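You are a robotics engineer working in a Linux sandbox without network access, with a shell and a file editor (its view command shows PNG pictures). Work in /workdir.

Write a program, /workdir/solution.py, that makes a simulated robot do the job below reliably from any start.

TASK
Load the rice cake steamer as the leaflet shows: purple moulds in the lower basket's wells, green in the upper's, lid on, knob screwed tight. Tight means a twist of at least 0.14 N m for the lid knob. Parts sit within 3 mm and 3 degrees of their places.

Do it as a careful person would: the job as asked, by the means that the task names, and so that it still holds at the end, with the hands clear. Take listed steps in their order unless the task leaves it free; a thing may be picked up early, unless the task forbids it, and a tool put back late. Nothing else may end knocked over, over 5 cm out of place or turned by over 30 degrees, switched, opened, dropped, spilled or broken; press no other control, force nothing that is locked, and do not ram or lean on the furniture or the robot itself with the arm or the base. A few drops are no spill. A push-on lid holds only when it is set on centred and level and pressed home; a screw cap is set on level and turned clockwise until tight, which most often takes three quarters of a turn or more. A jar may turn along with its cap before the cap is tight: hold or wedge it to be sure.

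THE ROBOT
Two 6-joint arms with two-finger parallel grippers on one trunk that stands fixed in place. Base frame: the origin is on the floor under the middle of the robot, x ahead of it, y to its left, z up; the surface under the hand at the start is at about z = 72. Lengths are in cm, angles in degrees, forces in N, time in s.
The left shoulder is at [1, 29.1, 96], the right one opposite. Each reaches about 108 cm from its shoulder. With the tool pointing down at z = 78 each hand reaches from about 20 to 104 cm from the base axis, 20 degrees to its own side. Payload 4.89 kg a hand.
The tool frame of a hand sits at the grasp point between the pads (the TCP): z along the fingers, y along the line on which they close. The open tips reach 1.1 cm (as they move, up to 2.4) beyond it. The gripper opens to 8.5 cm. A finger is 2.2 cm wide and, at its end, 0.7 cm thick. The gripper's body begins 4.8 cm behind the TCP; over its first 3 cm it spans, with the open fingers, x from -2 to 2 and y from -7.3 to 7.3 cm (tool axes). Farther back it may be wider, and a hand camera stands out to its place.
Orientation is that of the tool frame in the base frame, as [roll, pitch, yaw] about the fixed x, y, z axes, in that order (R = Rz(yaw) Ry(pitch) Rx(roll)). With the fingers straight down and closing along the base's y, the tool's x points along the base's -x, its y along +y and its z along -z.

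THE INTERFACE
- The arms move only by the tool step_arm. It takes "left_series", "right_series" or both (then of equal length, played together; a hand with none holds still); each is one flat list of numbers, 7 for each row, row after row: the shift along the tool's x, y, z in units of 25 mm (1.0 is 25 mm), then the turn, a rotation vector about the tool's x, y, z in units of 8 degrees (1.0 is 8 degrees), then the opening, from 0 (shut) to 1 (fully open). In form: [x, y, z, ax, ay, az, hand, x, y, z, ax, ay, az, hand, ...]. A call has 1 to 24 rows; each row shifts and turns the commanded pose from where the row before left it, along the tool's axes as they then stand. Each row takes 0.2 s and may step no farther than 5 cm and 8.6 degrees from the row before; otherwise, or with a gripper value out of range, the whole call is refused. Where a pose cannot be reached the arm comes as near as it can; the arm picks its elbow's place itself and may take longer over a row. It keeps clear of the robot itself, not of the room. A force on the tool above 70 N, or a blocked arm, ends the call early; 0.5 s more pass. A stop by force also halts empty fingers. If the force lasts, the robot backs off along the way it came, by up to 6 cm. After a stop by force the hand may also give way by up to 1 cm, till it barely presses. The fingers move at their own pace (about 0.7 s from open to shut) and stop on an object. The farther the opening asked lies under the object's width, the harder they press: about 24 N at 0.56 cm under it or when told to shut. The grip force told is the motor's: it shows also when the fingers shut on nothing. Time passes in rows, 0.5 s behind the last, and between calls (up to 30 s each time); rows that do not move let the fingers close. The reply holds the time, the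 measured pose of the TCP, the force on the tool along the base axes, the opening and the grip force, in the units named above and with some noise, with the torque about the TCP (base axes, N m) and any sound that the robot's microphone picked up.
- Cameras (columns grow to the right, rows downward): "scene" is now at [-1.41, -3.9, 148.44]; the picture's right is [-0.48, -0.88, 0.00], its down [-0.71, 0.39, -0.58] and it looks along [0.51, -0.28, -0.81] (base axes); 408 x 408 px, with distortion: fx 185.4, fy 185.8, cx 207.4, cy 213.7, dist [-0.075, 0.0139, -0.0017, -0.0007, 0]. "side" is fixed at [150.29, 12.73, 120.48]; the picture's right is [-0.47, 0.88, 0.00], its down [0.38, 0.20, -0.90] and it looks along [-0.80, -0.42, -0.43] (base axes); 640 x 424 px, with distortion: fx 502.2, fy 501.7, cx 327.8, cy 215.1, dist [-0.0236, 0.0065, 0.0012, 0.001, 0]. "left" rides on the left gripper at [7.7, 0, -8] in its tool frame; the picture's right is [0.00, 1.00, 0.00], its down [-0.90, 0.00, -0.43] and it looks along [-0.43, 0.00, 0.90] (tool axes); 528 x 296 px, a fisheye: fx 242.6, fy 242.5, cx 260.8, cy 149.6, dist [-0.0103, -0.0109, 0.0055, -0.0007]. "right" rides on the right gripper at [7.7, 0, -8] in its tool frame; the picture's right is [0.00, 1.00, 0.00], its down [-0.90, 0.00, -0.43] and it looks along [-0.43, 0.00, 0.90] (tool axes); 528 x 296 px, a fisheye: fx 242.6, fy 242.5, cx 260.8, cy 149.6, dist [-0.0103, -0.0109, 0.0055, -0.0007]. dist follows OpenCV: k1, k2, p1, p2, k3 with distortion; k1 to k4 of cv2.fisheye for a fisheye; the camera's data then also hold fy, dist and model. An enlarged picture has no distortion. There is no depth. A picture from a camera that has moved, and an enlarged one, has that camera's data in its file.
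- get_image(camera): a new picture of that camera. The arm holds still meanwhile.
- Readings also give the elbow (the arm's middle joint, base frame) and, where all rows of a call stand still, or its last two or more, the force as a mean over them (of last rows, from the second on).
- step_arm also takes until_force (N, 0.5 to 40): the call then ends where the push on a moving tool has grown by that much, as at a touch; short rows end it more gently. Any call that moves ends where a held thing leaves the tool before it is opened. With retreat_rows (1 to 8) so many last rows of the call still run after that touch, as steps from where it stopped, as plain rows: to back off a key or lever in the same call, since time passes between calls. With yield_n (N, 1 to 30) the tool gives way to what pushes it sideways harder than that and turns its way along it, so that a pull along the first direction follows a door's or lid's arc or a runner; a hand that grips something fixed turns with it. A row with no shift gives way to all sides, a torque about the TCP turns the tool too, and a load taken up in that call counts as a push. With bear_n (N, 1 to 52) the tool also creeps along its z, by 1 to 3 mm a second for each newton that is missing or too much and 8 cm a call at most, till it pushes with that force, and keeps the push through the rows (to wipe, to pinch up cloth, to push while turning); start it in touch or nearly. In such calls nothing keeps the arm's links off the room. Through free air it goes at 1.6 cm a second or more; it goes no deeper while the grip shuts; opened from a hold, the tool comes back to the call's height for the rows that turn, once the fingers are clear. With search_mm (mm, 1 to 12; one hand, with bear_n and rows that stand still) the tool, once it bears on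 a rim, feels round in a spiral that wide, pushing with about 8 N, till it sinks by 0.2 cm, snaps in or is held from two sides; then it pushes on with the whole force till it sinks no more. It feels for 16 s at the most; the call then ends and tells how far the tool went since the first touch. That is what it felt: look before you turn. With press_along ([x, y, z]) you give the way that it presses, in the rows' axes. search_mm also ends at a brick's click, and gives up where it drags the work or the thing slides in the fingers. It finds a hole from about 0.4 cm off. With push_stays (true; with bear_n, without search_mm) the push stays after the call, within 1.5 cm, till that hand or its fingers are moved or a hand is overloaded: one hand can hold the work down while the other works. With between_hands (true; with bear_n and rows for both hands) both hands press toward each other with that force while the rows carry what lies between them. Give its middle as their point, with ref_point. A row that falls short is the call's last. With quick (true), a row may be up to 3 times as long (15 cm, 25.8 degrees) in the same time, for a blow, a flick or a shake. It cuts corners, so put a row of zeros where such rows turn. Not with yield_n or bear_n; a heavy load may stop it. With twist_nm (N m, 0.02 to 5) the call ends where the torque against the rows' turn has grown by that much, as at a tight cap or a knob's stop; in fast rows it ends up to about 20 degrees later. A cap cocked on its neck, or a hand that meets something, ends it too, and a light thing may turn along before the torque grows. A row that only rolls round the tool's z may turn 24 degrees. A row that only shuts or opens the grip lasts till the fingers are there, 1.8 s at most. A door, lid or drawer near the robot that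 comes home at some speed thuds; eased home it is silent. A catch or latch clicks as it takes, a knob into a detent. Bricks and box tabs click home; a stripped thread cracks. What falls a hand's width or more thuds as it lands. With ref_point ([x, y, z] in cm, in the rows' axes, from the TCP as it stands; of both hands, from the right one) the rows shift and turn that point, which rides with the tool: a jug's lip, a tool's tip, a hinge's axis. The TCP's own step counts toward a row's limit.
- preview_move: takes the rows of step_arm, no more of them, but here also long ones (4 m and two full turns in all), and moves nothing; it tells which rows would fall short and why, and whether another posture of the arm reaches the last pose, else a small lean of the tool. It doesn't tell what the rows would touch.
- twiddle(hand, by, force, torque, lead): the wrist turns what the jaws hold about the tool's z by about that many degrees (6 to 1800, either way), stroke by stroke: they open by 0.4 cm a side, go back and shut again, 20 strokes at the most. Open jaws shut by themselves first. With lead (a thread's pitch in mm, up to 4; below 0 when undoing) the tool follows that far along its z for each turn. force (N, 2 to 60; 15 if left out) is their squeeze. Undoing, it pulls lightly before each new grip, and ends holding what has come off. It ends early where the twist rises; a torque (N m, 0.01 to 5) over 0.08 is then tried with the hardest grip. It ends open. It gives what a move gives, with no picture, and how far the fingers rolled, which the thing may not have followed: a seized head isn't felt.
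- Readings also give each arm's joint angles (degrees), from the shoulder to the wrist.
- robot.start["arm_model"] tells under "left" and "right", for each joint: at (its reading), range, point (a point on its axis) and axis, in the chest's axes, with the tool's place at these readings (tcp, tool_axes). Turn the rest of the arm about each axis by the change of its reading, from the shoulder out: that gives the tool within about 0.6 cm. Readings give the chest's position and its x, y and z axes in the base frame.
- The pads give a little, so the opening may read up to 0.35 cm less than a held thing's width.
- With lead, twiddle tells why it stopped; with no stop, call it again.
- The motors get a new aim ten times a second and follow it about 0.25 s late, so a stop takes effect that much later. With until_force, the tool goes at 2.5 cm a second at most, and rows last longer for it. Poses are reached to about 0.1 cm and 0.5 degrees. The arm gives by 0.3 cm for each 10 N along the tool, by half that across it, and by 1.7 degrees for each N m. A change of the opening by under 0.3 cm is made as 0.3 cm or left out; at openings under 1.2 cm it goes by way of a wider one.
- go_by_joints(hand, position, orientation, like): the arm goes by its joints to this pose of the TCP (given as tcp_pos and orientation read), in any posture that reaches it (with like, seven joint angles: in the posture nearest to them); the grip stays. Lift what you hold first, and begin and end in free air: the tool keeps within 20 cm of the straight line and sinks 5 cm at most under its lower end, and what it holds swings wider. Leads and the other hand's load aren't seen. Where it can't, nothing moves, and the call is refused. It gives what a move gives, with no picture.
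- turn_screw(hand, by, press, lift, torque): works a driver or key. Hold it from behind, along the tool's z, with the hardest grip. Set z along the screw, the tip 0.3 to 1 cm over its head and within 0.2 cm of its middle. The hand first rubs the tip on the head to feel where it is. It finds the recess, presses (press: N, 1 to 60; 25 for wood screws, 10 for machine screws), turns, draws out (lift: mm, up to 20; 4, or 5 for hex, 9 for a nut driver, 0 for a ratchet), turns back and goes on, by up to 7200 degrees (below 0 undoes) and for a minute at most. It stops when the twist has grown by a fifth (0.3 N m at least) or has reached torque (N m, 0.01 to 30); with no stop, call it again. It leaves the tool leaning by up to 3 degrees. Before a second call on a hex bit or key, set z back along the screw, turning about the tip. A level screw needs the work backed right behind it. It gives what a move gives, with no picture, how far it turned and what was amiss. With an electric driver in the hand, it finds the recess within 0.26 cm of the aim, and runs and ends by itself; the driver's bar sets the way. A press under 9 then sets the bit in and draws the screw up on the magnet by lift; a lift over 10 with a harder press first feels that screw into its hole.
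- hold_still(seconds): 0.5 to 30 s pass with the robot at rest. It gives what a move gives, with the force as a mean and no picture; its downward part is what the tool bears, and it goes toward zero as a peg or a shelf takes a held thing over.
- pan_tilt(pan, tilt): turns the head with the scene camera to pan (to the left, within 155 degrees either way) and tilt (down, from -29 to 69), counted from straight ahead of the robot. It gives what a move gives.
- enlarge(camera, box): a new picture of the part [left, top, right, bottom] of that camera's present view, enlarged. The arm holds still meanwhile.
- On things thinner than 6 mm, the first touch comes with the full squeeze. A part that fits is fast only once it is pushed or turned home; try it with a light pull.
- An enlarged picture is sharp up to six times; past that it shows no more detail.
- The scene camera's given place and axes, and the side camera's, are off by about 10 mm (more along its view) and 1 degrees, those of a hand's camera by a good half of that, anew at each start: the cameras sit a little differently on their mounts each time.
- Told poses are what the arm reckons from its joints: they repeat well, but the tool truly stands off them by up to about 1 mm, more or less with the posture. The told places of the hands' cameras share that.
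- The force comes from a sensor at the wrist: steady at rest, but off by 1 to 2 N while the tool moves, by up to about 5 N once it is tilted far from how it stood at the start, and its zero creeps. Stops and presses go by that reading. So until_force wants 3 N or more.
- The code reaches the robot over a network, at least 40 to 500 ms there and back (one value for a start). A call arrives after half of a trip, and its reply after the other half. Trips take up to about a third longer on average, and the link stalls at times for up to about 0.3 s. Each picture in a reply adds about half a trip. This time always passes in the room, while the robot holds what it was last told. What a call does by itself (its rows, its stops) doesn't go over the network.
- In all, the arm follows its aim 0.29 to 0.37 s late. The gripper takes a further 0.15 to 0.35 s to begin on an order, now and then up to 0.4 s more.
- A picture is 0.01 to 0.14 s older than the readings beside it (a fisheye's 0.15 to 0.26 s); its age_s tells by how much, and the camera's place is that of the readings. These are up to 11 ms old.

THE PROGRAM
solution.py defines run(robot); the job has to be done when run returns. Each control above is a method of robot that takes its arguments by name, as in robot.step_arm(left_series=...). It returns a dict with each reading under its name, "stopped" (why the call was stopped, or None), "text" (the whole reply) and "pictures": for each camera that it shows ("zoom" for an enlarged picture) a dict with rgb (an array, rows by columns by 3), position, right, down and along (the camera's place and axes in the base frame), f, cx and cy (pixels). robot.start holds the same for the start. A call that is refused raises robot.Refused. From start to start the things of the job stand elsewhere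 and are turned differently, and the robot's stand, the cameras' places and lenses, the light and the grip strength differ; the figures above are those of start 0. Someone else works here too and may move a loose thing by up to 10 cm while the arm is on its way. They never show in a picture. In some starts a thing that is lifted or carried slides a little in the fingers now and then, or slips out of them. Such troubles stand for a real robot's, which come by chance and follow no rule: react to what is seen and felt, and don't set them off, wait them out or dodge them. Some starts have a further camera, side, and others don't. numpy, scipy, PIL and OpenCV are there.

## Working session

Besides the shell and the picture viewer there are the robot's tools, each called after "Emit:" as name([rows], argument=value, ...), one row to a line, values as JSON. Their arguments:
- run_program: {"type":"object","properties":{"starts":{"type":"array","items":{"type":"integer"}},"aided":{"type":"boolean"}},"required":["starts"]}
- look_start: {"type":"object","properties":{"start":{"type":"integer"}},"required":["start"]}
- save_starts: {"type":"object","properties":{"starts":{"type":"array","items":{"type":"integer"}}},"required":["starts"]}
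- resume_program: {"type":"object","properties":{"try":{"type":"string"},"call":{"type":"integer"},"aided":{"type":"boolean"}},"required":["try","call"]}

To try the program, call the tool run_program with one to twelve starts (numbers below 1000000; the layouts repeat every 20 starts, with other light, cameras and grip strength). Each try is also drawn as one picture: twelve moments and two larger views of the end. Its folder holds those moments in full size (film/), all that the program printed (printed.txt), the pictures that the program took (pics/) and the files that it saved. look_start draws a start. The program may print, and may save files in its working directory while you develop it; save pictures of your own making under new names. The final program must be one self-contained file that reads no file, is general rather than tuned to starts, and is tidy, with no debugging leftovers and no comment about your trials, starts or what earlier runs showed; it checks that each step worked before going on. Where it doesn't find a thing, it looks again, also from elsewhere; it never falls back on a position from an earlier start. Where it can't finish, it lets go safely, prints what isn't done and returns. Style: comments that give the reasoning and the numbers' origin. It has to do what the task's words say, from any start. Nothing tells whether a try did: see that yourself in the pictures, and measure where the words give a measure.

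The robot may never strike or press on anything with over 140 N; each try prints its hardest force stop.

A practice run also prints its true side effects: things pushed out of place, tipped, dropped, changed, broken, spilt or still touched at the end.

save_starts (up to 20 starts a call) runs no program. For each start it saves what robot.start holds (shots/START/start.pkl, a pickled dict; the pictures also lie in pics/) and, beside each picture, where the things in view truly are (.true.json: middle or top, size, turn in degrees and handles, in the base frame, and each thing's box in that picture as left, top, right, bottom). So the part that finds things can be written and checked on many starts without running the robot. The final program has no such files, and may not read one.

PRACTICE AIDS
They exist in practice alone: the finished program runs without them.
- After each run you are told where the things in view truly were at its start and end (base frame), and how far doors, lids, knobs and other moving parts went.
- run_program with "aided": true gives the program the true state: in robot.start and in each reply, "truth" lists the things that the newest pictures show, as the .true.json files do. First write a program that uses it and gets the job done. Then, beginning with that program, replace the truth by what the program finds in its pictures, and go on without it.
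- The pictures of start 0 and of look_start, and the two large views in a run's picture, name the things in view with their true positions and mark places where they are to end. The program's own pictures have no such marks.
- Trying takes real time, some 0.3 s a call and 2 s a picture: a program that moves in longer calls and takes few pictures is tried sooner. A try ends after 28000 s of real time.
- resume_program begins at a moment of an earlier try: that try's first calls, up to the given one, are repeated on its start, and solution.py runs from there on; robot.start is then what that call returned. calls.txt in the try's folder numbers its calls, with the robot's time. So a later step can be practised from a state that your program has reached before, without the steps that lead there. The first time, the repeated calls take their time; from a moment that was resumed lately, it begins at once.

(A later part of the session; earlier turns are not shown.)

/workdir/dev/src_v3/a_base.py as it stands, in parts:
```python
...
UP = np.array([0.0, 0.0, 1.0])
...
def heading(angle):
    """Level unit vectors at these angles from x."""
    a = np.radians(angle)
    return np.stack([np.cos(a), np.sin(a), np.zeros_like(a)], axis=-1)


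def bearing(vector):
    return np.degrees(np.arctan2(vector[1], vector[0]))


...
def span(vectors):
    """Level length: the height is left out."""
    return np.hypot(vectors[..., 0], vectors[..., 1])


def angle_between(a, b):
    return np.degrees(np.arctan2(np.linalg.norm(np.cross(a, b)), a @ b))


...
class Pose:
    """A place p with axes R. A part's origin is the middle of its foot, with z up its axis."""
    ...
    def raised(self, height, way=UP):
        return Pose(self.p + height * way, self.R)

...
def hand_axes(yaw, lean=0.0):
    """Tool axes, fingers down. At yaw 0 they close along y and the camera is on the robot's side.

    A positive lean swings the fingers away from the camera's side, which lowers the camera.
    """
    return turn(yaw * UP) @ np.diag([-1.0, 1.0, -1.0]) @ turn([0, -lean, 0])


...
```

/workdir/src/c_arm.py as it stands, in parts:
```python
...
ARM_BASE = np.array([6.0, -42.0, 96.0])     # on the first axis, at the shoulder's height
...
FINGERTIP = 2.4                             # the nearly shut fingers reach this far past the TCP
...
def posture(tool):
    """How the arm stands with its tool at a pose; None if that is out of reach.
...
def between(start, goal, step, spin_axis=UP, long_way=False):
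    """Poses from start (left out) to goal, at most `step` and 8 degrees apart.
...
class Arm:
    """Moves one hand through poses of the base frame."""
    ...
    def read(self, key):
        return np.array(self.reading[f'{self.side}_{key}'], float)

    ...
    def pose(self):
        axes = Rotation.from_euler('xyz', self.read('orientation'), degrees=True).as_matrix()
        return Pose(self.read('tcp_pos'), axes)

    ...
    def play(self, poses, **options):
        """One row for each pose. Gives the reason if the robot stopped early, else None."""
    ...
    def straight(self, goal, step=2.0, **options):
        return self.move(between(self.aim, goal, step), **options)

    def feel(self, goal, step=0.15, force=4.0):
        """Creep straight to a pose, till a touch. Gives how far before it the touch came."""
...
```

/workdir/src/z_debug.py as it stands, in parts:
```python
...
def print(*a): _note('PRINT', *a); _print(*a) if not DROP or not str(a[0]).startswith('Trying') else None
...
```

Emit:
run_program(starts=[615,9,1,14], aided=true)

```text
start 615: the program ran to its end; ended at 733 s after 385 calls; force stops 0; side effects: none; picture: runs/055_start615/film.png
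truly, at the start (base frame, cm): steamer pot middle [72.0, -27.7, 74.7], turned -180.0 degrees; steamer basket middle [95.2, -30.9, 74.4], turned 142.0 degrees; purple cake mould middle [81.9, -7.3, 73.4], turned -15.0 degrees; purple cake mould middle [91.8, -11.8, 73.4], turned -141.0 degrees; purple cake mould middle [77.6, -15.2, 73.4], turned 70.0 degrees; purple cake mould middle [51.7, -13.2, 73.4], turned -92.0 degrees; purple cake mould middle [66.8, -13.2, 73.4], turned 12.0 degrees; steamer basket middle [48.5, -30.9, 74.4], turned -142.0 degrees; green cake mould middle [58.6, -7.4, 73.4], turned -129.0 degrees; green cake mould middle [44.1, -6.7, 73.4], turned 174.0 degrees; green cake mould middle [34.9, -13.7, 73.4], turned -164.0 degrees; green cake mould middle [30.2, -24.7, 73.4], turned -70.0 degrees; green cake mould middle [74.1, -7.6, 73.4], turned 139.0 degrees; steamer lid middle [107.6, -15.2, 73.9], turned 176.0 degrees; lid knob middle [31.4, -36.5, 73.4], turned 157.0 degrees; steamer leaflet middle [72.8, -49.4, 85.3], turned -180.0 degrees
truly, at the end (base frame, cm): steamer pot middle [72.0, -27.7, 74.7], turned -180.0 degrees; steamer basket middle [72.0, -27.6, 79.1], turned -180.0 degrees; purple cake mould middle [76.4, -29.0, 78.5], turned 45.0 degrees; purple cake mould middle [72.1, -32.2, 78.5], turned -161.0 degrees; purple cake mould middle [74.8, -23.8, 78.5], turned 60.0 degrees; purple cake mould middle [67.7, -29.1, 78.5], turned 138.0 degrees; purple cake mould middle [69.3, -23.9, 78.5], turned 91.0 degrees; steamer basket middle [72.0, -27.6, 83.2], turned -180.0 degrees; green cake mould middle [76.4, -29.0, 82.6], turned -49.0 degrees; green cake mould middle [74.7, -23.9, 82.6], turned -126.0 degrees; green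 cake mould middle [69.3, -23.9, 82.6], turned 86.0 degrees; green cake mould middle [67.7, -29.1, 82.6], turned -10.0 degrees; green cake mould middle [72.1, -32.2, 82.6], turned 179.0 degrees; steamer lid middle [107.6, -15.2, 73.9], turned 176.0 degrees; lid knob middle [31.4, -36.5, 73.4], turned 157.0 degrees; folded blue t-shirt middle [134.7, -22.5, 74.0], turned -179.0 degrees
Stopped: there was no room to grip the lid. Not done: the lid, the knob.

start 9: the program ran to its end; ended at 932 s after 442 calls; force stops 0; side effects: none; picture: runs/055_start9/film.png
truly, at the start (base frame, cm): steamer pot middle [72.0, -27.7, 74.7], turned -180.0 degrees; steamer basket middle [98.1, -30.6, 74.4], turned 140.0 degrees; purple cake mould middle [88.7, -12.9, 73.4], turned 74.0 degrees; purple cake mould middle [72.5, -11.2, 73.4], turned 82.0 degrees; purple cake mould middle [55.0, -13.0, 73.4], turned 16.0 degrees; purple cake mould middle [78.8, -10.1, 73.4], turned 94.0 degrees; purple cake mould middle [62.3, -14.2, 73.4], turned 174.0 degrees; steamer basket middle [48.5, -30.9, 74.4], turned -142.0 degrees; green cake mould middle [35.0, -10.0, 73.4], turned -18.0 degrees; green cake mould middle [42.2, -12.9, 73.4], turned 45.0 degrees; green cake mould middle [65.6, -7.3, 73.4], turned 29.0 degrees; green cake mould middle [28.3, -8.3, 73.4], turned -25.0 degrees; green cake mould middle [57.1, -6.3, 73.4], turned 168.0 degrees; steamer lid middle [107.6, -13.4, 73.9], turned -176.0 degrees; lid knob middle [31.0, -34.0, 73.4], turned -133.0 degrees; steamer leaflet middle [72.0, -48.9, 85.3], turned -180.0 degrees
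truly, at the end (base frame, cm): steamer pot middle [72.0, -27.7, 74.7], turned -180.0 degrees; steamer basket middle [72.1, -27.6, 79.1], turned -180.0 degrees; purple cake mould middle [72.0, -32.3, 78.5], turned 54.0 degrees; purple cake mould middle [74.8, -24.0, 78.5], turned -38.0 degrees; purple cake mould middle [67.6, -29.2, 78.5], turned 65.0 degrees; purple cake mould middle [76.5, -29.1, 78.5], turned 124.0 degrees; purple cake mould middle [69.3, -23.9, 78.5], turned -116.0 degrees; steamer basket middle [72.0, -27.7, 83.2], turned -180.0 degrees; green cake mould middle [69.3, -23.9, 82.6], turned 71.0 degrees; green cake mould middle [74.7, -23.9, 82.6], turned 105.0 degrees; green cake mould middle [72.0, -32.3, 82.6], turned 69.0 degrees; green cake mould middle [67.7, -29.2, 82.6], turned -166.0 degrees; green cake mould middle [76.5, -29.2, 82.6], turned -112.0 degrees; steamer lid middle [107.8, -13.4, 73.9], turned -176.0 degrees; lid knob middle [31.0, -34.0, 73.4], turned -133.0 degrees
Stopped: there was no room to grip the lid. Not done: the lid, the knob.

start 1: the program ran to its end; ended at 830 s after 431 calls; force stops 0; side effects: none; picture: runs/055_start1/film.png
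truly, at the start (base frame, cm): steamer pot middle [72.0, -32.7, 74.7], turned -180.0 degrees; steamer basket middle [95.5, -35.7, 74.4], turned 140.0 degrees; purple cake mould middle [62.0, -12.8, 73.4], turned 79.0 degrees; purple cake mould middle [78.5, -13.0, 73.4], turned -64.0 degrees; purple cake mould middle [94.4, -12.8, 73.4], turned -48.0 degrees; purple cake mould middle [68.3, -18.7, 73.4], turned -180.0 degrees; purple cake mould middle [55.5, -13.1, 73.4], turned -83.0 degrees; steamer basket middle [48.4, -32.8, 74.4], turned -149.0 degrees; green cake mould middle [29.9, -16.9, 73.4], turned 10.0 degrees; green cake mould middle [78.0, -19.3, 73.4], turned 97.0 degrees; green cake mould middle [30.3, -38.1, 73.4], turned -104.0 degrees; green cake mould middle [46.3, -11.9, 73.4], turned -9.0 degrees; green cake mould middle [30.1, -31.0, 73.4], turned -36.0 degrees; steamer lid middle [109.2, -20.0, 73.9], turned -179.0 degrees; lid knob middle [37.3, -15.2, 73.4], turned -79.0 degrees; steamer leaflet middle [72.0, -53.8, 85.3], turned -180.0 degrees
truly, at the end (base frame, cm): steamer pot middle [72.0, -32.7, 74.7], turned -180.0 degrees; steamer basket middle [72.0, -32.6, 79.1], turned -180.0 degrees; purple cake mould middle [69.2, -28.9, 78.5], turned 170.0 degrees; purple cake mould middle [76.4, -34.0, 78.5], turned 177.0 degrees; purple cake mould middle [72.0, -37.3, 78.5], turned -108.0 degrees; purple cake mould middle [74.7, -29.0, 78.5], turned 110.0 degrees; purple cake mould middle [67.6, -34.1, 78.5], turned -33.0 degrees; steamer basket middle [72.0, -32.7, 83.2], turned 180.0 degrees; green cake mould middle [74.8, -28.9, 82.6], turned -99.0 degrees; green cake mould middle [71.9, -37.3, 82.6], turned 64.0 degrees; green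 cake mould middle [67.6, -34.1, 82.6], turned -104.0 degrees; green cake mould middle [76.4, -34.1, 82.6], turned 51.0 degrees; green cake mould middle [69.3, -28.9, 82.6], turned -146.0 degrees; steamer lid middle [108.9, -20.1, 73.9], turned -179.0 degrees; lid knob middle [37.3, -15.2, 73.4], turned -79.0 degrees
Stopped: there was no room to grip the lid. Not done: the lid, the knob.

start 14: the program ran to its end; ended at 793 s after 431 calls; force stops 0; side effects: none; picture: runs/055_start14/film.png
truly, at the start (base frame, cm): steamer pot middle [69.8, -34.0, 74.7], turned 180.0 degrees; steamer basket middle [95.2, -35.9, 74.4], turned 142.0 degrees; purple cake mould middle [64.6, -19.4, 73.4], turned 34.0 degrees; purple cake mould middle [77.5, -18.3, 73.4], turned 75.0 degrees; purple cake mould middle [44.7, -20.0, 73.4], turned 69.0 degrees; purple cake mould middle [55.2, -35.3, 73.4], turned 133.0 degrees; purple cake mould middle [90.3, -18.0, 73.4], turned 173.0 degrees; steamer basket middle [33.3, -40.7, 74.4], turned -70.0 degrees; green cake mould middle [51.4, -20.6, 73.4], turned -34.0 degrees; green cake mould middle [63.0, -12.8, 73.4], turned 161.0 degrees; green cake mould middle [36.2, -22.5, 73.4], turned -75.0 degrees; green cake mould middle [29.4, -21.4, 73.4], turned 102.0 degrees; green cake mould middle [36.8, -13.9, 73.4], turned -119.0 degrees; steamer lid middle [107.0, -19.1, 73.9], turned -179.0 degrees; lid knob middle [29.1, -15.6, 73.4], turned -95.0 degrees; steamer leaflet middle [72.0, -53.8, 85.3], turned -180.0 degrees
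truly, at the end (base frame, cm): steamer pot middle [69.8, -34.0, 74.7], turned 180.0 degrees; steamer basket middle [69.8, -33.9, 79.1], turned 180.0 degrees; purple cake mould middle [72.5, -30.3, 78.5], turned 114.0 degrees; purple cake mould middle [74.1, -35.4, 78.5], turned -45.0 degrees; purple cake mould middle [65.3, -35.4, 78.5], turned 120.0 degrees; purple cake mould middle [67.0, -30.3, 78.5], turned 62.0 degrees; purple cake mould middle [69.8, -38.6, 78.5], turned 143.0 degrees; steamer basket middle [69.8, -33.9, 83.2], turned 180.0 degrees; green cake mould middle [74.2, -35.5, 82.6], turned -154.0 degrees; green cake mould middle [69.8, -38.6, 82.6], turned 131.0 degrees; green cake mould middle [67.0, -30.3, 82.6], turned -175.0 degrees; green cake mould middle [65.3, -35.4, 82.6], turned 171.0 degrees; green cake mould middle [72.5, -30.2, 82.6], turned -60.0 degrees; steamer lid middle [107.1, -19.1, 73.9], turned -179.0 degrees; lid knob middle [29.1, -15.6, 73.4], turned -95.0 degrees
Stopped: there was no room to grip the lid. Not done: the lid, the knob.
```

```bash
cd /workdir && for d in runs/055_start615 runs/055_start9 runs/055_start14; do echo == $d; grep -n "lid\|drawn\|STOP\|short" $d/notes.txt | cut -c1-170 | head -14; grep -B2 -A2 "'bear_n': 6" $d/moves.txt | head -12 | cut -c1-420; done
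```

```text
== runs/055_start615
73:[229 t424] refit lid None
74:[229 t424] drawn [107.31 -15.29  72.04] [101.7  -16.76  81.56]
75:[229 t424] PRINT Trying again: there was no room to grip the lid.
76:[241 t444]   refine lid [107.21 -15.46  72.04] 0 -> [107.71 -15.11  72.36] 0.3 0.93
77:[241 t444] tracked lid [107.31 -15.29  73.99] -> [(array([107.7 , -15.11,  73.99]), 'err [0.1  0.09 0.09] tilt 0.0/0')] 2
79:[246 t458] refit lid None
80:[246 t458] drawn [107.7  -15.11  72.04] [102.02 -16.6   81.51]
81:[246 t458] PRINT Trying again: there was no room to grip the lid.
82:[258 t478]   refine lid [107.23 -15.48  72.04] 0 -> [107.72 -15.13  72.29] 0.3 0.96
83:[258 t478] tracked lid [107.7  -15.11  73.99] -> [(array([107.71, -15.13,  73.99]), 'err [0.11 0.07 0.09] tilt 0.0/0')] 2
85:[263 t492] refit lid None
86:[263 t492] drawn [107.71 -15.13  72.04] [102.15 -16.58  81.52]
87:[263 t492] PRINT Trying again: there was no room to grip the lid.
88:[275 t512]   refine lid [107.19 -15.42  72.04] 0 -> [107.72 -15.11  72.32] 0.4 0.94
== runs/055_start9
76:[245 t503] refit lid err [ 0.04 -0.04  0.09] tilt 0.0/0
77:[250 t516] drawn [103.25 -14.83  72.04] [ 97.67 -16.26  81.54]
78:[250 t516] PRINT Trying again: there was no room to grip the lid.
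79:[262 t538]   refine lid [106.9  -13.84  72.04] 0 -> [107.68 -13.46  72.18] 0.6 0.98
80:[262 t538] tracked lid [103.25 -14.83  73.99] -> [(array([107.65, -13.46,  73.99]), 'err [-0.05 -0.06  0.09] tilt 0.0/0')] 2
82:[266 t546] refit lid err [ 0.03 -0.05  0.09] tilt 0.0/0
83:[271 t559] drawn [103.8  -14.54  72.04] [ 97.95 -16.17  81.88]
84:[271 t559] PRINT Trying again: there was no room to grip the lid.
85:[283 t584]   refine lid [106.79 -13.46  72.04] 0 -> [107.68 -13.45  72.19] 0.7 1.0
86:[283 t584] tracked lid [103.8  -14.54  73.99] -> [(array([107.66, -13.45,  73.99]), 'err [-0.04 -0.05  0.09] tilt 0.0/0')] 2
88:[287 t592] refit lid err [ 0.04 -0.01  0.09] tilt 0.0/0
89:[292 t604] drawn [103.81 -14.53  72.04] [ 98.   -16.14  81.87]
90:[292 t604] PRINT Trying again: there was no room to grip the lid.
91:[304 t629]   refine lid [106.81 -13.45  72.04] 0 -> [107.68 -13.47  72.2 ] 0.7 0.99
[244 t502.8] 12 {} dz 22.97 [101.45, -15.25, 81.55] F [0.5, 0.6, 0.1] T [-0.07, 0.07, 0.0] w 1.96 | right joints allow a turn about the tool's z of: [10.0, -330.0]
[246 t508.1] 20 {'until_force': 4.0} dz 5.64 [101.48, -15.23, 76.56] F [-0.1, 0.7, 1.1] T [-0.11, 0.08, 0.01] w 1.96 | right joints allow a turn about the tool's z of: [10.0, -330.0] / stopped in row 20 (right hand): the force on the tool changed by as much as was asked; the commanded pose now lies on the row's line, as far along as the tool got
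[247 t511.2] 11 {'bear_n': 6, 'press_along': [-0.3420201433256687, 0.0, 0.9396926207859085]} dz -1.33 [97.67, -16.31, 74.99] F [0.7, 0.5, 0.3] T [-0.05, 0.11, 0.01] w 1.96 | right joints allow a turn about the tool's z of: [10.0, -330.0]
[248 t512.4] 1 {} dz 0.00 [97.66, -16.28, 75.0] F [0.5, 0.7, -0.2] T [-0.06, 0.06, 0.02] w 1.96 | right joints allow a turn about the tool's z of: [10.0, -330.0]
[249 t513.7] 2 {} dz -0.56 [97.67, -16.27, 75.61] F [0.0, 0.7, -0.3] T [-0.07, -0.02, -0.02] w 1.96 | right joints allow a turn about the tool's z of: [10.0, -330.0]
--
[265 t546.5] 12 {} dz 23.04 [101.89, -15.11, 81.44] F [-0.4, 0.5, 0.4] T [-0.06, -0.05, -0.01] w 2.04 | right joints allow a turn about the tool's z of: [330.0, -10.0]
[267 t551.5] 20 {'until_force': 4.0} dz 5.42 [101.91, -15.14, 76.83] F [-0.5, 0.3, 1.3] T [-0.02, -0.01, 0.02] w 2.04 | right joints allow a turn about the tool's z of: [330.0, -10.0] / stopped in row 19 (right hand): the force on the tool changed by as much as was asked; the commanded pose now lies on the row's line, as far along as the tool got
[268 t554.4] 10 {'bear_n': 6, 'press_along': [-0.4067366430758004, 0.0, 0.9135454576426013]} dz -1.47 [98.04, -16.18, 75.26] F [0.3, 0.7, 0.7] T [-0.07, 0.07, -0.02] w 2.04 | right joints allow a turn about the tool's z of: [330.0, -10.0]
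[269 t555.6] 1 {} dz 0.00 [98.03, -16.15, 75.24] F [0.5, 0.7, 0.5] T [-0.08, 0.07, -0.03] w 2.04 | right joints allow a turn about the tool's z of: [330.0, -10.0]
[270 t556.9] 2 {} dz -0.55 [98.03, -16.16, 75.84] F [0.5, 0.5, 0.4] T [-0.06, 0.06, -0.03] w 2.04 | right joints allow a turn about the tool's z of: [330.0, -10.0]
--
== runs/055_start14
73:[230 t428] refit lid None
74:[230 t428] drawn [106.64 -19.46  72.02] [101.13 -20.5   81.62]
75:[230 t428] PRINT Trying again: there was no room to grip the lid.
76:[242 t447]   refine lid [106.43 -19.42  72.02] 0 -> [106.98 -19.14  72.12] 0.1 0.96
77:[242 t447] tracked lid [106.64 -19.46  73.97] -> [(array([106.98, -19.14,  73.97]), 'err [-0.02 -0.04  0.07] tilt 0.0/0')] 2
79:[247 t461] refit lid err [ 0.01 -0.05  0.07] tilt 0.0/0
80:[252 t472] drawn [103.08 -20.02  72.02] [ 97.57 -21.17  82.05]
81:[252 t472] PRINT Trying again: there was no room to grip the lid.
82:[264 t489]   refine lid [106.28 -19.44  72.02] 0 -> [106.96 -19.16  72.13] 0.1 0.88
83:[264 t489] tracked lid [103.08 -20.02  73.97] -> [(array([106.97, -19.16,  73.97]), 'err [-0.03 -0.06  0.07] tilt 0.0/0')] 2
85:[269 t501] refit lid err [-0.01 -0.08  0.07] tilt 0.0/0
86:[274 t512] drawn [103.06 -20.04  72.02] [ 97.6  -21.14  82.15]
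87:[274 t512] PRINT Trying again: there was no room to grip the lid.
88:[286 t528]   refine lid [106.22 -19.5   72.02] 0 -> [107.   -19.14  72.11] 0.1 0.97
[246 t461.4] 15 {} dz 2.89 [101.52, -20.36, 81.48] F [-0.2, 0.5, -1.2] T [-0.07, -0.06, -0.01] w 2.04 | right joints allow a turn about the tool's z of: [20.0, -330.0]
[248 t465.9] 20 {'until_force': 4.0} dz 5.74 [101.49, -20.29, 76.7] F [-0.5, 0.3, -0.5] T [-0.06, -0.03, -0.01] w 2.04 | right joints allow a turn about the tool's z of: [20.0, -330.0] / stopped in row 18 (right hand): the force on the tool changed by as much as was asked; the commanded pose now lies on the row's line, as far along as the tool got
[249 t468.6] 10 {'bear_n': 6, 'press_along': [-0.2756373558169992, 0.0, 0.9612616959383192]} dz -1.05 [97.6, -21.22, 75.44] F [0.7, -0.4, -0.5] T [0.06, 0.07, 0.03] w 2.04 | right joints allow a turn about the tool's z of: [20.0, -320.0]
[250 t469.5] 1 {} dz 0.00 [97.58, -21.18, 75.47] F [0.3, 0.2, -0.2] T [-0.03, 0.03, 0.02] w 2.04 | right joints allow a turn about the tool's z of: [20.0, -320.0]
[251 t470.6] 2 {} dz -0.58 [97.54, -21.16, 76.07] F [0.5, 0.1, -2.2] T [0.01, 0.0, 0.01] w 2.04 | right joints allow a turn about the tool's z of: [20.0, -320.0]
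--
[268 t500.6] 4 {} dz 0.93 [101.46, -20.3, 81.51] F [-0.1, 0.8, -1.7] T [-0.09, -0.08, -0.02] w 1.95 | right joints allow a turn about the tool's z of: [20.0, -330.0]
[270 t505.2] 20 {'until_force': 4.0} dz 5.76 [101.47, -20.27, 76.71] F [-0.3, 0.1, 0.3] T [-0.06, 0.03, 0.0] w 1.95 | right joints allow a turn about the tool's z of: [20.0, -330.0] / stopped in row 19 (right hand): the force on the tool changed by as much as was asked; the commanded pose now lies on the row's line, as far along as the tool got
[271 t508.1] 11 {'bear_n': 6, 'press_along': [-0.27563735581699916, 0.0, 0.9612616959383191]} dz -1.05 [97.58, -21.11, 75.51] F [-0.5, 0.4, -1.3] T [-0.02, -0.09, -0.01] w 1.95 | right joints allow a turn about the tool's z of: [20.0, -320.0]
[272 t509.0] 1 {} dz 0.00 [97.58, -21.1, 75.51] F [-0.1, 0.5, -1.1] T [-0.05, -0.05, -0.01] w 1.95 | right joints allow a turn about the tool's z of: [20.0, -320.0]
[273 t510.1] 2 {} dz -0.58 [97.61, -21.12, 76.08] F [0.4, 0.4, -1.0] T [-0.06, 0.02, 0.0] w 1.95 | right joints allow a turn about the tool's z of: [20.0, -320.0]
--
```

```bash
cd /workdir && sed -n 244,248p runs/055_start9/calls.txt; cat > solution.py <<'E'
import numpy as np
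from scipy.spatial.transform import Rotation
def run(robot):
    r = robot.start
    R = Rotation.from_euler('xyz', r['right_orientation'], degrees=True).as_matrix()
    down = [float(v) for v in np.array([0,0,-1.0]) @ R]
    inward = np.array([6-107.6, -42+13.4, 0]); inward /= np.linalg.norm(inward)
    row = [float(v) for v in inward @ R * 0.2/2.5] + [0,0,0,2/8.5]
    still = [0,0,0,0,0,0,2/8.5]
    show = lambda t, r: print(t, r['right_tcp_pos'], r['right_force'], r['stopped'])
    show('start', r)
    r = robot.step_arm(right_series=still*8, bear_n=8, press_along=down); show('press', r)
    for i in range(5):
        r = robot.step_arm(right_series=row*4, bear_n=8, press_along=down); show(i, r)
    r = robot.step_arm(right_series=([float(-v*0.4) for v in down]+[0,0,0,2/8.5])*6)
    robot.get_image(camera='right')
E
```

```text
244 502.8 s step_arm
245 503.1 s enlarge
246 508.1 s step_arm
247 511.2 s step_arm
248 512.4 s step_arm
```

Emit:
resume_program(try="055_start9", call=246)

```text
start 9: the program ran to its end; ended at 522 s after 8 calls; force stops 0; side effects: none; picture: runs/056_start9/film.png
truly, at the start (base frame, cm): steamer pot middle [72.0, -27.7, 74.7], turned -180.0 degrees; steamer basket middle [98.1, -30.6, 74.4], turned 140.0 degrees; purple cake mould middle [88.7, -12.9, 73.4], turned 74.0 degrees; purple cake mould middle [72.5, -11.2, 73.4], turned 82.0 degrees; purple cake mould middle [55.0, -13.0, 73.4], turned 16.0 degrees; purple cake mould middle [78.8, -10.1, 73.4], turned 94.0 degrees; purple cake mould middle [62.3, -14.2, 73.4], turned 174.0 degrees; steamer basket middle [48.5, -30.9, 74.4], turned -142.0 degrees; green cake mould middle [35.0, -10.0, 73.4], turned -18.0 degrees; green cake mould middle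 [42.2, -12.9, 73.4], turned 45.0 degrees; green cake mould middle [65.6, -7.3, 73.4], turned 29.0 degrees; green cake mould middle [28.3, -8.3, 73.4], turned -25.0 degrees; green cake mould middle [57.1, -6.3, 73.4], turned 168.0 degrees; steamer lid middle [107.6, -13.4, 73.9], turned -176.0 degrees; lid knob middle [31.0, -34.0, 73.4], turned -133.0 degrees; steamer leaflet middle [72.0, -48.9, 85.3], turned -180.0 degrees
truly, at the end (base frame, cm): steamer pot middle [72.0, -27.7, 74.7], turned -180.0 degrees; steamer basket middle [72.1, -27.6, 79.1], turned -180.0 degrees; purple cake mould middle [72.0, -32.3, 78.5], turned 54.0 degrees; purple cake mould middle [74.8, -24.0, 78.5], turned -38.0 degrees; purple cake mould middle [67.6, -29.2, 78.5], turned 65.0 degrees; purple cake mould middle [76.5, -29.1, 78.5], turned 124.0 degrees; purple cake mould middle [69.3, -23.9, 78.5], turned -116.0 degrees; steamer basket middle [72.0, -27.7, 83.2], turned -180.0 degrees; green cake mould middle [69.3, -23.9, 82.6], turned 71.0 degrees; green cake mould middle [74.7, -23.9, 82.6], turned 105.0 degrees; green cake mould middle [72.0, -32.3, 82.6], turned 69.0 degrees; green cake mould middle [67.7, -29.2, 82.6], turned -166.0 degrees; green cake mould middle [76.5, -29.2, 82.6], turned -112.0 degrees; steamer lid middle [107.7, -13.4, 73.9], turned -176.0 degrees; lid knob middle [31.0, -34.0, 73.4], turned -133.0 degrees; folded blue t-shirt middle [134.7, -22.6, 74.0], turned -179.0 degrees
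start [101.48, -15.23, 76.56] [-0.1, 0.7, 1.1] stopped in row 20 (right hand): the force on the tool changed by as much as was asked; the commanded pose now lies on the row's line, as far along as the tool got
press [101.51, -15.22, 76.54] [-2.2, 0.0, 7.8] None
0 [100.87, -15.36, 76.36] [1.8, 1.4, 5.0] None
1 [100.05, -15.59, 76.07] [1.8, 1.1, 4.6] None
2 [99.27, -15.83, 75.77] [2.1, 0.1, 4.9] None
3 [98.45, -16.11, 75.35] [0.5, 0.6, 3.5] None
4 [97.68, -16.27, 74.9] [0.9, 0.5, 3.3] None
```

```bash
cd /workdir && cat > solution.py <<'E'
import numpy as np
from scipy.spatial.transform import Rotation
def run(robot):
    r = robot.start
    R = Rotation.from_euler('xyz', r['right_orientation'], degrees=True).as_matrix()
    down = [float(v) for v in np.array([0,0,-1.0]) @ R]
    a0 = np.arctan2(-42+13.4, 6-107.6)
    still = [0,0,0,0,0,0,2/8.5]
    def show(t, r):
        f = np.array(r['right_force']); print(t, r['right_tcp_pos'], r['right_force'], round(np.hypot(*f[:2])/max(f[2],0.1),2), r['stopped'])
    r = robot.step_arm(right_series=still*8, bear_n=15, press_along=down); show('press', r)
    for ang in (90, 90, 90, 65, 65, -65, -65, 45, 45, 0, 0):
        a = a0 + np.radians(ang); d = np.array([np.cos(a), np.sin(a), 0])
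        row = [float(v) for v in d @ R * 0.2/2.5] + [0,0,0,2/8.5]
        r = robot.step_arm(right_series=row*5, bear_n=15, press_along=down); show(ang, r)
    r = robot.step_arm(right_series=([float(-v*0.4) for v in down]+[0,0,0,2/8.5])*6)
    robot.get_image(camera='right')
E
```

```text
(no output)
```

Emit:
resume_program(try="055_start9", call=246)

```text
start 9: the program ran to its end; ended at 535 s after 14 calls; force stops 0; side effects: none; picture: runs/057_start9/film.png
truly, at the start (base frame, cm): steamer pot middle [72.0, -27.7, 74.7], turned -180.0 degrees; steamer basket middle [98.1, -30.6, 74.4], turned 140.0 degrees; purple cake mould middle [88.7, -12.9, 73.4], turned 74.0 degrees; purple cake mould middle [72.5, -11.2, 73.4], turned 82.0 degrees; purple cake mould middle [55.0, -13.0, 73.4], turned 16.0 degrees; purple cake mould middle [78.8, -10.1, 73.4], turned 94.0 degrees; purple cake mould middle [62.3, -14.2, 73.4], turned 174.0 degrees; steamer basket middle [48.5, -30.9, 74.4], turned -142.0 degrees; green cake mould middle [35.0, -10.0, 73.4], turned -18.0 degrees; green cake mould middle [42.2, -12.9, 73.4], turned 45.0 degrees; green cake mould middle [65.6, -7.3, 73.4], turned 29.0 degrees; green cake mould middle [28.3, -8.3, 73.4], turned -25.0 degrees; green cake mould middle [57.1, -6.3, 73.4], turned 168.0 degrees; steamer lid middle [107.6, -13.4, 73.9], turned -176.0 degrees; lid knob middle [31.0, -34.0, 73.4], turned -133.0 degrees; steamer leaflet middle [72.0, -48.9, 85.3], turned -180.0 degrees
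truly, at the end (base frame, cm): steamer pot middle [72.0, -27.7, 74.7], turned -180.0 degrees; steamer basket middle [72.1, -27.6, 79.1], turned -180.0 degrees; steamer basket middle [72.0, -27.7, 83.2], turned -180.0 degrees; green cake mould middle [69.3, -23.9, 82.6], turned 71.0 degrees; green cake mould middle [74.7, -23.9, 82.6], turned 105.0 degrees; green cake mould middle [72.0, -32.3, 82.6], turned 69.0 degrees; green cake mould middle [67.7, -29.2, 82.6], turned -166.0 degrees; green cake mould middle [76.5, -29.2, 82.6], turned -112.0 degrees; steamer lid middle [108.0, -15.0, 73.9], turned -178.0 degrees; lid knob middle [31.0, -34.0, 73.4], turned -133.0 degrees; folded blue t-shirt middle [134.7, -22.6, 74.0], turned -179.0 degrees; steamer leaflet middle [72.0, -48.9, 85.3], turned -180.0 degrees; folded blue t-shirt middle [135.2, -22.0, 72.0], turned 179.0 degrees
press [101.57, -15.33, 76.5] [-3.7, -2.8, 14.9] 0.31 None
90 [101.82, -15.91, 76.42] [-0.1, 5.4, 14.4] 0.38 None
90 [102.04, -16.85, 76.4] [-1.7, 5.5, 14.4] 0.4 None
90 [102.3, -17.81, 76.39] [-1.1, 5.7, 14.1] 0.41 None
65 [102.1, -18.84, 76.23] [-1.6, 4.4, 12.9] 0.36 None
65 [102.08, -19.82, 76.12] [2.1, 3.8, 14.1] 0.31 None
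-65 [101.44, -19.49, 75.95] [0.6, -4.2, 13.0] 0.33 None
-65 [100.92, -18.64, 75.91] [3.4, -3.9, 14.0] 0.37 None
45 [100.33, -19.19, 75.64] [2.7, 1.7, 11.2] 0.28 None
45 [99.7, -20.07, 75.07] [-0.4, 2.0, 10.4] 0.2 None
0 [99.0, -20.38, 74.64] [6.8, 2.5, 10.4] 0.7 None
0 [98.09, -20.6, 74.64] [10.0, 3.4, 15.1] 0.7 None
```

```bash
cd /workdir && cat src/[a-c]_*.py | grep -v '^ *_note(' > solution.py && cat >> solution.py <<'E'


def run(robot):
    arm = Arm(robot, 'right')
    lid = np.array([107.8, -13.4, 72.0]); inward = heading(bearing(ARM_BASE - lid))
    yaw = bearing(arm.aim.R[:, 1]) - 90
    def show(t):
        f = arm.read('force'); print(t, arm.pose.p, f, round(np.hypot(*f[:2])/max(f[2],0.1),2), arm.reading['stopped'])
    print(yaw, angle_between(hand_axes(yaw, -20)[:, 2], arm.aim.R[:, 2]))
    axes = hand_axes(yaw, -30)
    tool = Pose(lid + 3.2 * inward + 2.45 * UP - axes @ (-1.1, 0, FINGERTIP), axes)
    print(posture(tool) is not None)
    arm.opening = 0.0
    arm.straight(arm.aim.raised(4)); arm.straight(tool.raised(3.0))
    print(arm.feel(tool.raised(-1), 0.2)); show('touch')
    arm.play([arm.aim] * 8, bear_n=20, press_along=arm.downward); show('press')
    for i in range(4):
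        arm.play(between(arm.aim, arm.aim.raised(0.8, inward), 0.2), bear_n=20, press_along=arm.downward); show(i)
    arm.straight(arm.aim.raised(6))
    robot.get_image(camera='right')
E
```

```text
(no output)
```

Emit:
resume_program(try="055_start9", call=246)

```text
start 9: the program ran to its end; ended at 527 s after 10 calls; force stops 0; side effects: none; picture: runs/058_start9/film.png
truly, at the start (base frame, cm): steamer pot middle [72.0, -27.7, 74.7], turned -180.0 degrees; steamer basket middle [98.1, -30.6, 74.4], turned 140.0 degrees; purple cake mould middle [88.7, -12.9, 73.4], turned 74.0 degrees; purple cake mould middle [72.5, -11.2, 73.4], turned 82.0 degrees; purple cake mould middle [55.0, -13.0, 73.4], turned 16.0 degrees; purple cake mould middle [78.8, -10.1, 73.4], turned 94.0 degrees; purple cake mould middle [62.3, -14.2, 73.4], turned 174.0 degrees; steamer basket middle [48.5, -30.9, 74.4], turned -142.0 degrees; green cake mould middle [35.0, -10.0, 73.4], turned -18.0 degrees; green cake mould middle [42.2, -12.9, 73.4], turned 45.0 degrees; green cake mould middle [65.6, -7.3, 73.4], turned 29.0 degrees; green cake mould middle [28.3, -8.3, 73.4], turned -25.0 degrees; green cake mould middle [57.1, -6.3, 73.4], turned 168.0 degrees; steamer lid middle [107.6, -13.4, 73.9], turned -176.0 degrees; lid knob middle [31.0, -34.0, 73.4], turned -133.0 degrees; steamer leaflet middle [72.0, -48.9, 85.3], turned -180.0 degrees
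truly, at the end (base frame, cm): steamer pot middle [72.0, -27.7, 74.7], turned -180.0 degrees; steamer basket middle [72.1, -27.6, 79.1], turned -180.0 degrees; steamer basket middle [72.0, -27.7, 83.2], turned -180.0 degrees; green cake mould middle [69.3, -23.9, 82.6], turned 71.0 degrees; green cake mould middle [74.7, -23.9, 82.6], turned 105.0 degrees; green cake mould middle [72.0, -32.3, 82.6], turned 69.0 degrees; green cake mould middle [67.7, -29.2, 82.6], turned -166.0 degrees; green cake mould middle [76.5, -29.2, 82.6], turned -112.0 degrees; steamer lid middle [104.9, -14.2, 73.9], turned -177.0 degrees; lid knob middle [31.0, -34.0, 73.4], turned -133.0 degrees; folded blue t-shirt middle [134.7, -22.6, 74.0], turned -179.0 degrees; folded blue t-shirt middle [135.2, -22.0, 72.0], turned 179.0 degrees; steamer leaflet middle [72.0, -48.9, 85.3], turned -180.0 degrees
-149.96596201442108 0.13344111827234864
True
1.1717089954699536
touch [104.48 -14.41  77.25] [0.4 0.6 1.2] 0.6 stopped in row 18 (right hand): the force on the tool changed by as much as was asked; the commanded pose now lies on the row's line, as far along as the tool got
press [104.53 -14.4   77.23] [-6.7 -0.4 20.2] 0.33 None
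0 [104.01 -14.54  77.22] [ 7.4  3.1 19.6] 0.41 None
1 [103.3  -14.76  77.21] [ 8.4  2.4 19.6] 0.45 None
2 [102.54 -15.01  77.23] [ 7.2  2.4 18.2] 0.42 None
3 [101.71 -15.22  77.22] [ 7.7  2.8 18.8] 0.44 None
```

```bash
cd /workdir && cat src/[a-c]_*.py | grep -v '^ *_note(' > solution.py && cat >> solution.py <<'E'


def run(robot):
    arm = Arm(robot, 'right')
    lid = np.array([107.8, -13.4, 72.0]); inward = heading(bearing(ARM_BASE - lid))
    yaw = bearing(arm.aim.R[:, 1]) - 90
    axes = hand_axes(yaw, -30)
    arm.opening = 0.0
    for r in (5.6, 5.0, 4.5, 4.0, 3.5):
        tool = Pose(lid + r * inward + (2.7 - r * r / 43) * UP - axes @ (-1.1, 0, FINGERTIP), axes)
        arm.straight(arm.aim.raised(3)); arm.straight(tool.raised(3.0))
        touch = arm.feel(tool.raised(-1), 0.2)
        arm.play([arm.aim] * 8, bear_n=20, press_along=arm.downward); a = arm.pose.p
        arm.play(between(arm.aim, arm.aim.raised(1.5, inward), 0.2), bear_n=20, press_along=arm.downward)
        f = arm.read('force'); d = arm.pose.p - a
        print(r, round(touch, 2), 'moved', round(span(d), 2), 'sank', round(-d[2], 2), f, round(np.hypot(*f[:2])/max(f[2],0.1),2))
        if d[2] > -0.08: lid += span(d) * inward
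    arm.straight(arm.aim.raised(6))
    robot.get_image(camera='right')
E
```

```text
(no output)
```

Emit:
resume_program(try="055_start9", call=246)

```text
start 9: the program ran to its end; ended at 572 s after 27 calls; force stops 0; side effects: none; picture: runs/059_start9/film.png
truly, at the start (base frame, cm): steamer pot middle [72.0, -27.7, 74.7], turned -180.0 degrees; steamer basket middle [98.1, -30.6, 74.4], turned 140.0 degrees; purple cake mould middle [88.7, -12.9, 73.4], turned 74.0 degrees; purple cake mould middle [72.5, -11.2, 73.4], turned 82.0 degrees; purple cake mould middle [55.0, -13.0, 73.4], turned 16.0 degrees; purple cake mould middle [78.8, -10.1, 73.4], turned 94.0 degrees; purple cake mould middle [62.3, -14.2, 73.4], turned 174.0 degrees; steamer basket middle [48.5, -30.9, 74.4], turned -142.0 degrees; green cake mould middle [35.0, -10.0, 73.4], turned -18.0 degrees; green cake mould middle [42.2, -12.9, 73.4], turned 45.0 degrees; green cake mould middle [65.6, -7.3, 73.4], turned 29.0 degrees; green cake mould middle [28.3, -8.3, 73.4], turned -25.0 degrees; green cake mould middle [57.1, -6.3, 73.4], turned 168.0 degrees; steamer lid middle [107.6, -13.4, 73.9], turned -176.0 degrees; lid knob middle [31.0, -34.0, 73.4], turned -133.0 degrees; steamer leaflet middle [72.0, -48.9, 85.3], turned -180.0 degrees
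truly, at the end (base frame, cm): steamer pot middle [72.0, -27.7, 74.7], turned -180.0 degrees; steamer basket middle [72.1, -27.6, 79.1], turned -180.0 degrees; steamer basket middle [72.0, -27.7, 83.2], turned -180.0 degrees; green cake mould middle [69.3, -23.9, 82.6], turned 71.0 degrees; green cake mould middle [74.7, -23.9, 82.6], turned 105.0 degrees; green cake mould middle [72.0, -32.3, 82.6], turned 69.0 degrees; green cake mould middle [67.7, -29.2, 82.6], turned -166.0 degrees; green cake mould middle [76.5, -29.2, 82.6], turned -112.0 degrees; steamer lid middle [104.2, -14.4, 73.9], turned -176.0 degrees; lid knob middle [31.0, -34.0, 73.4], turned -133.0 degrees; folded blue t-shirt middle [134.7, -22.6, 74.0], turned -179.0 degrees; folded blue t-shirt middle [135.2, -22.0, 72.0], turned 179.0 degrees; steamer leaflet middle [72.0, -48.9, 85.3], turned -180.0 degrees
5.6 1.24 moved 1.27 sank 0.34 [ 5.   2.6 18.4] 0.31
5.0 1.23 moved 1.28 sank 0.35 [ 5.   1.7 16. ] 0.33
4.5 1.26 moved 1.12 sank -0.01 [ 7.9  2.1 20.6] 0.4
4.0 1.25 moved 1.14 sank 0.01 [ 7.7  2.3 18.2] 0.44
3.5 1.21 moved 1.13 sank 0.01 [ 7.6  2.1 20. ] 0.39
```

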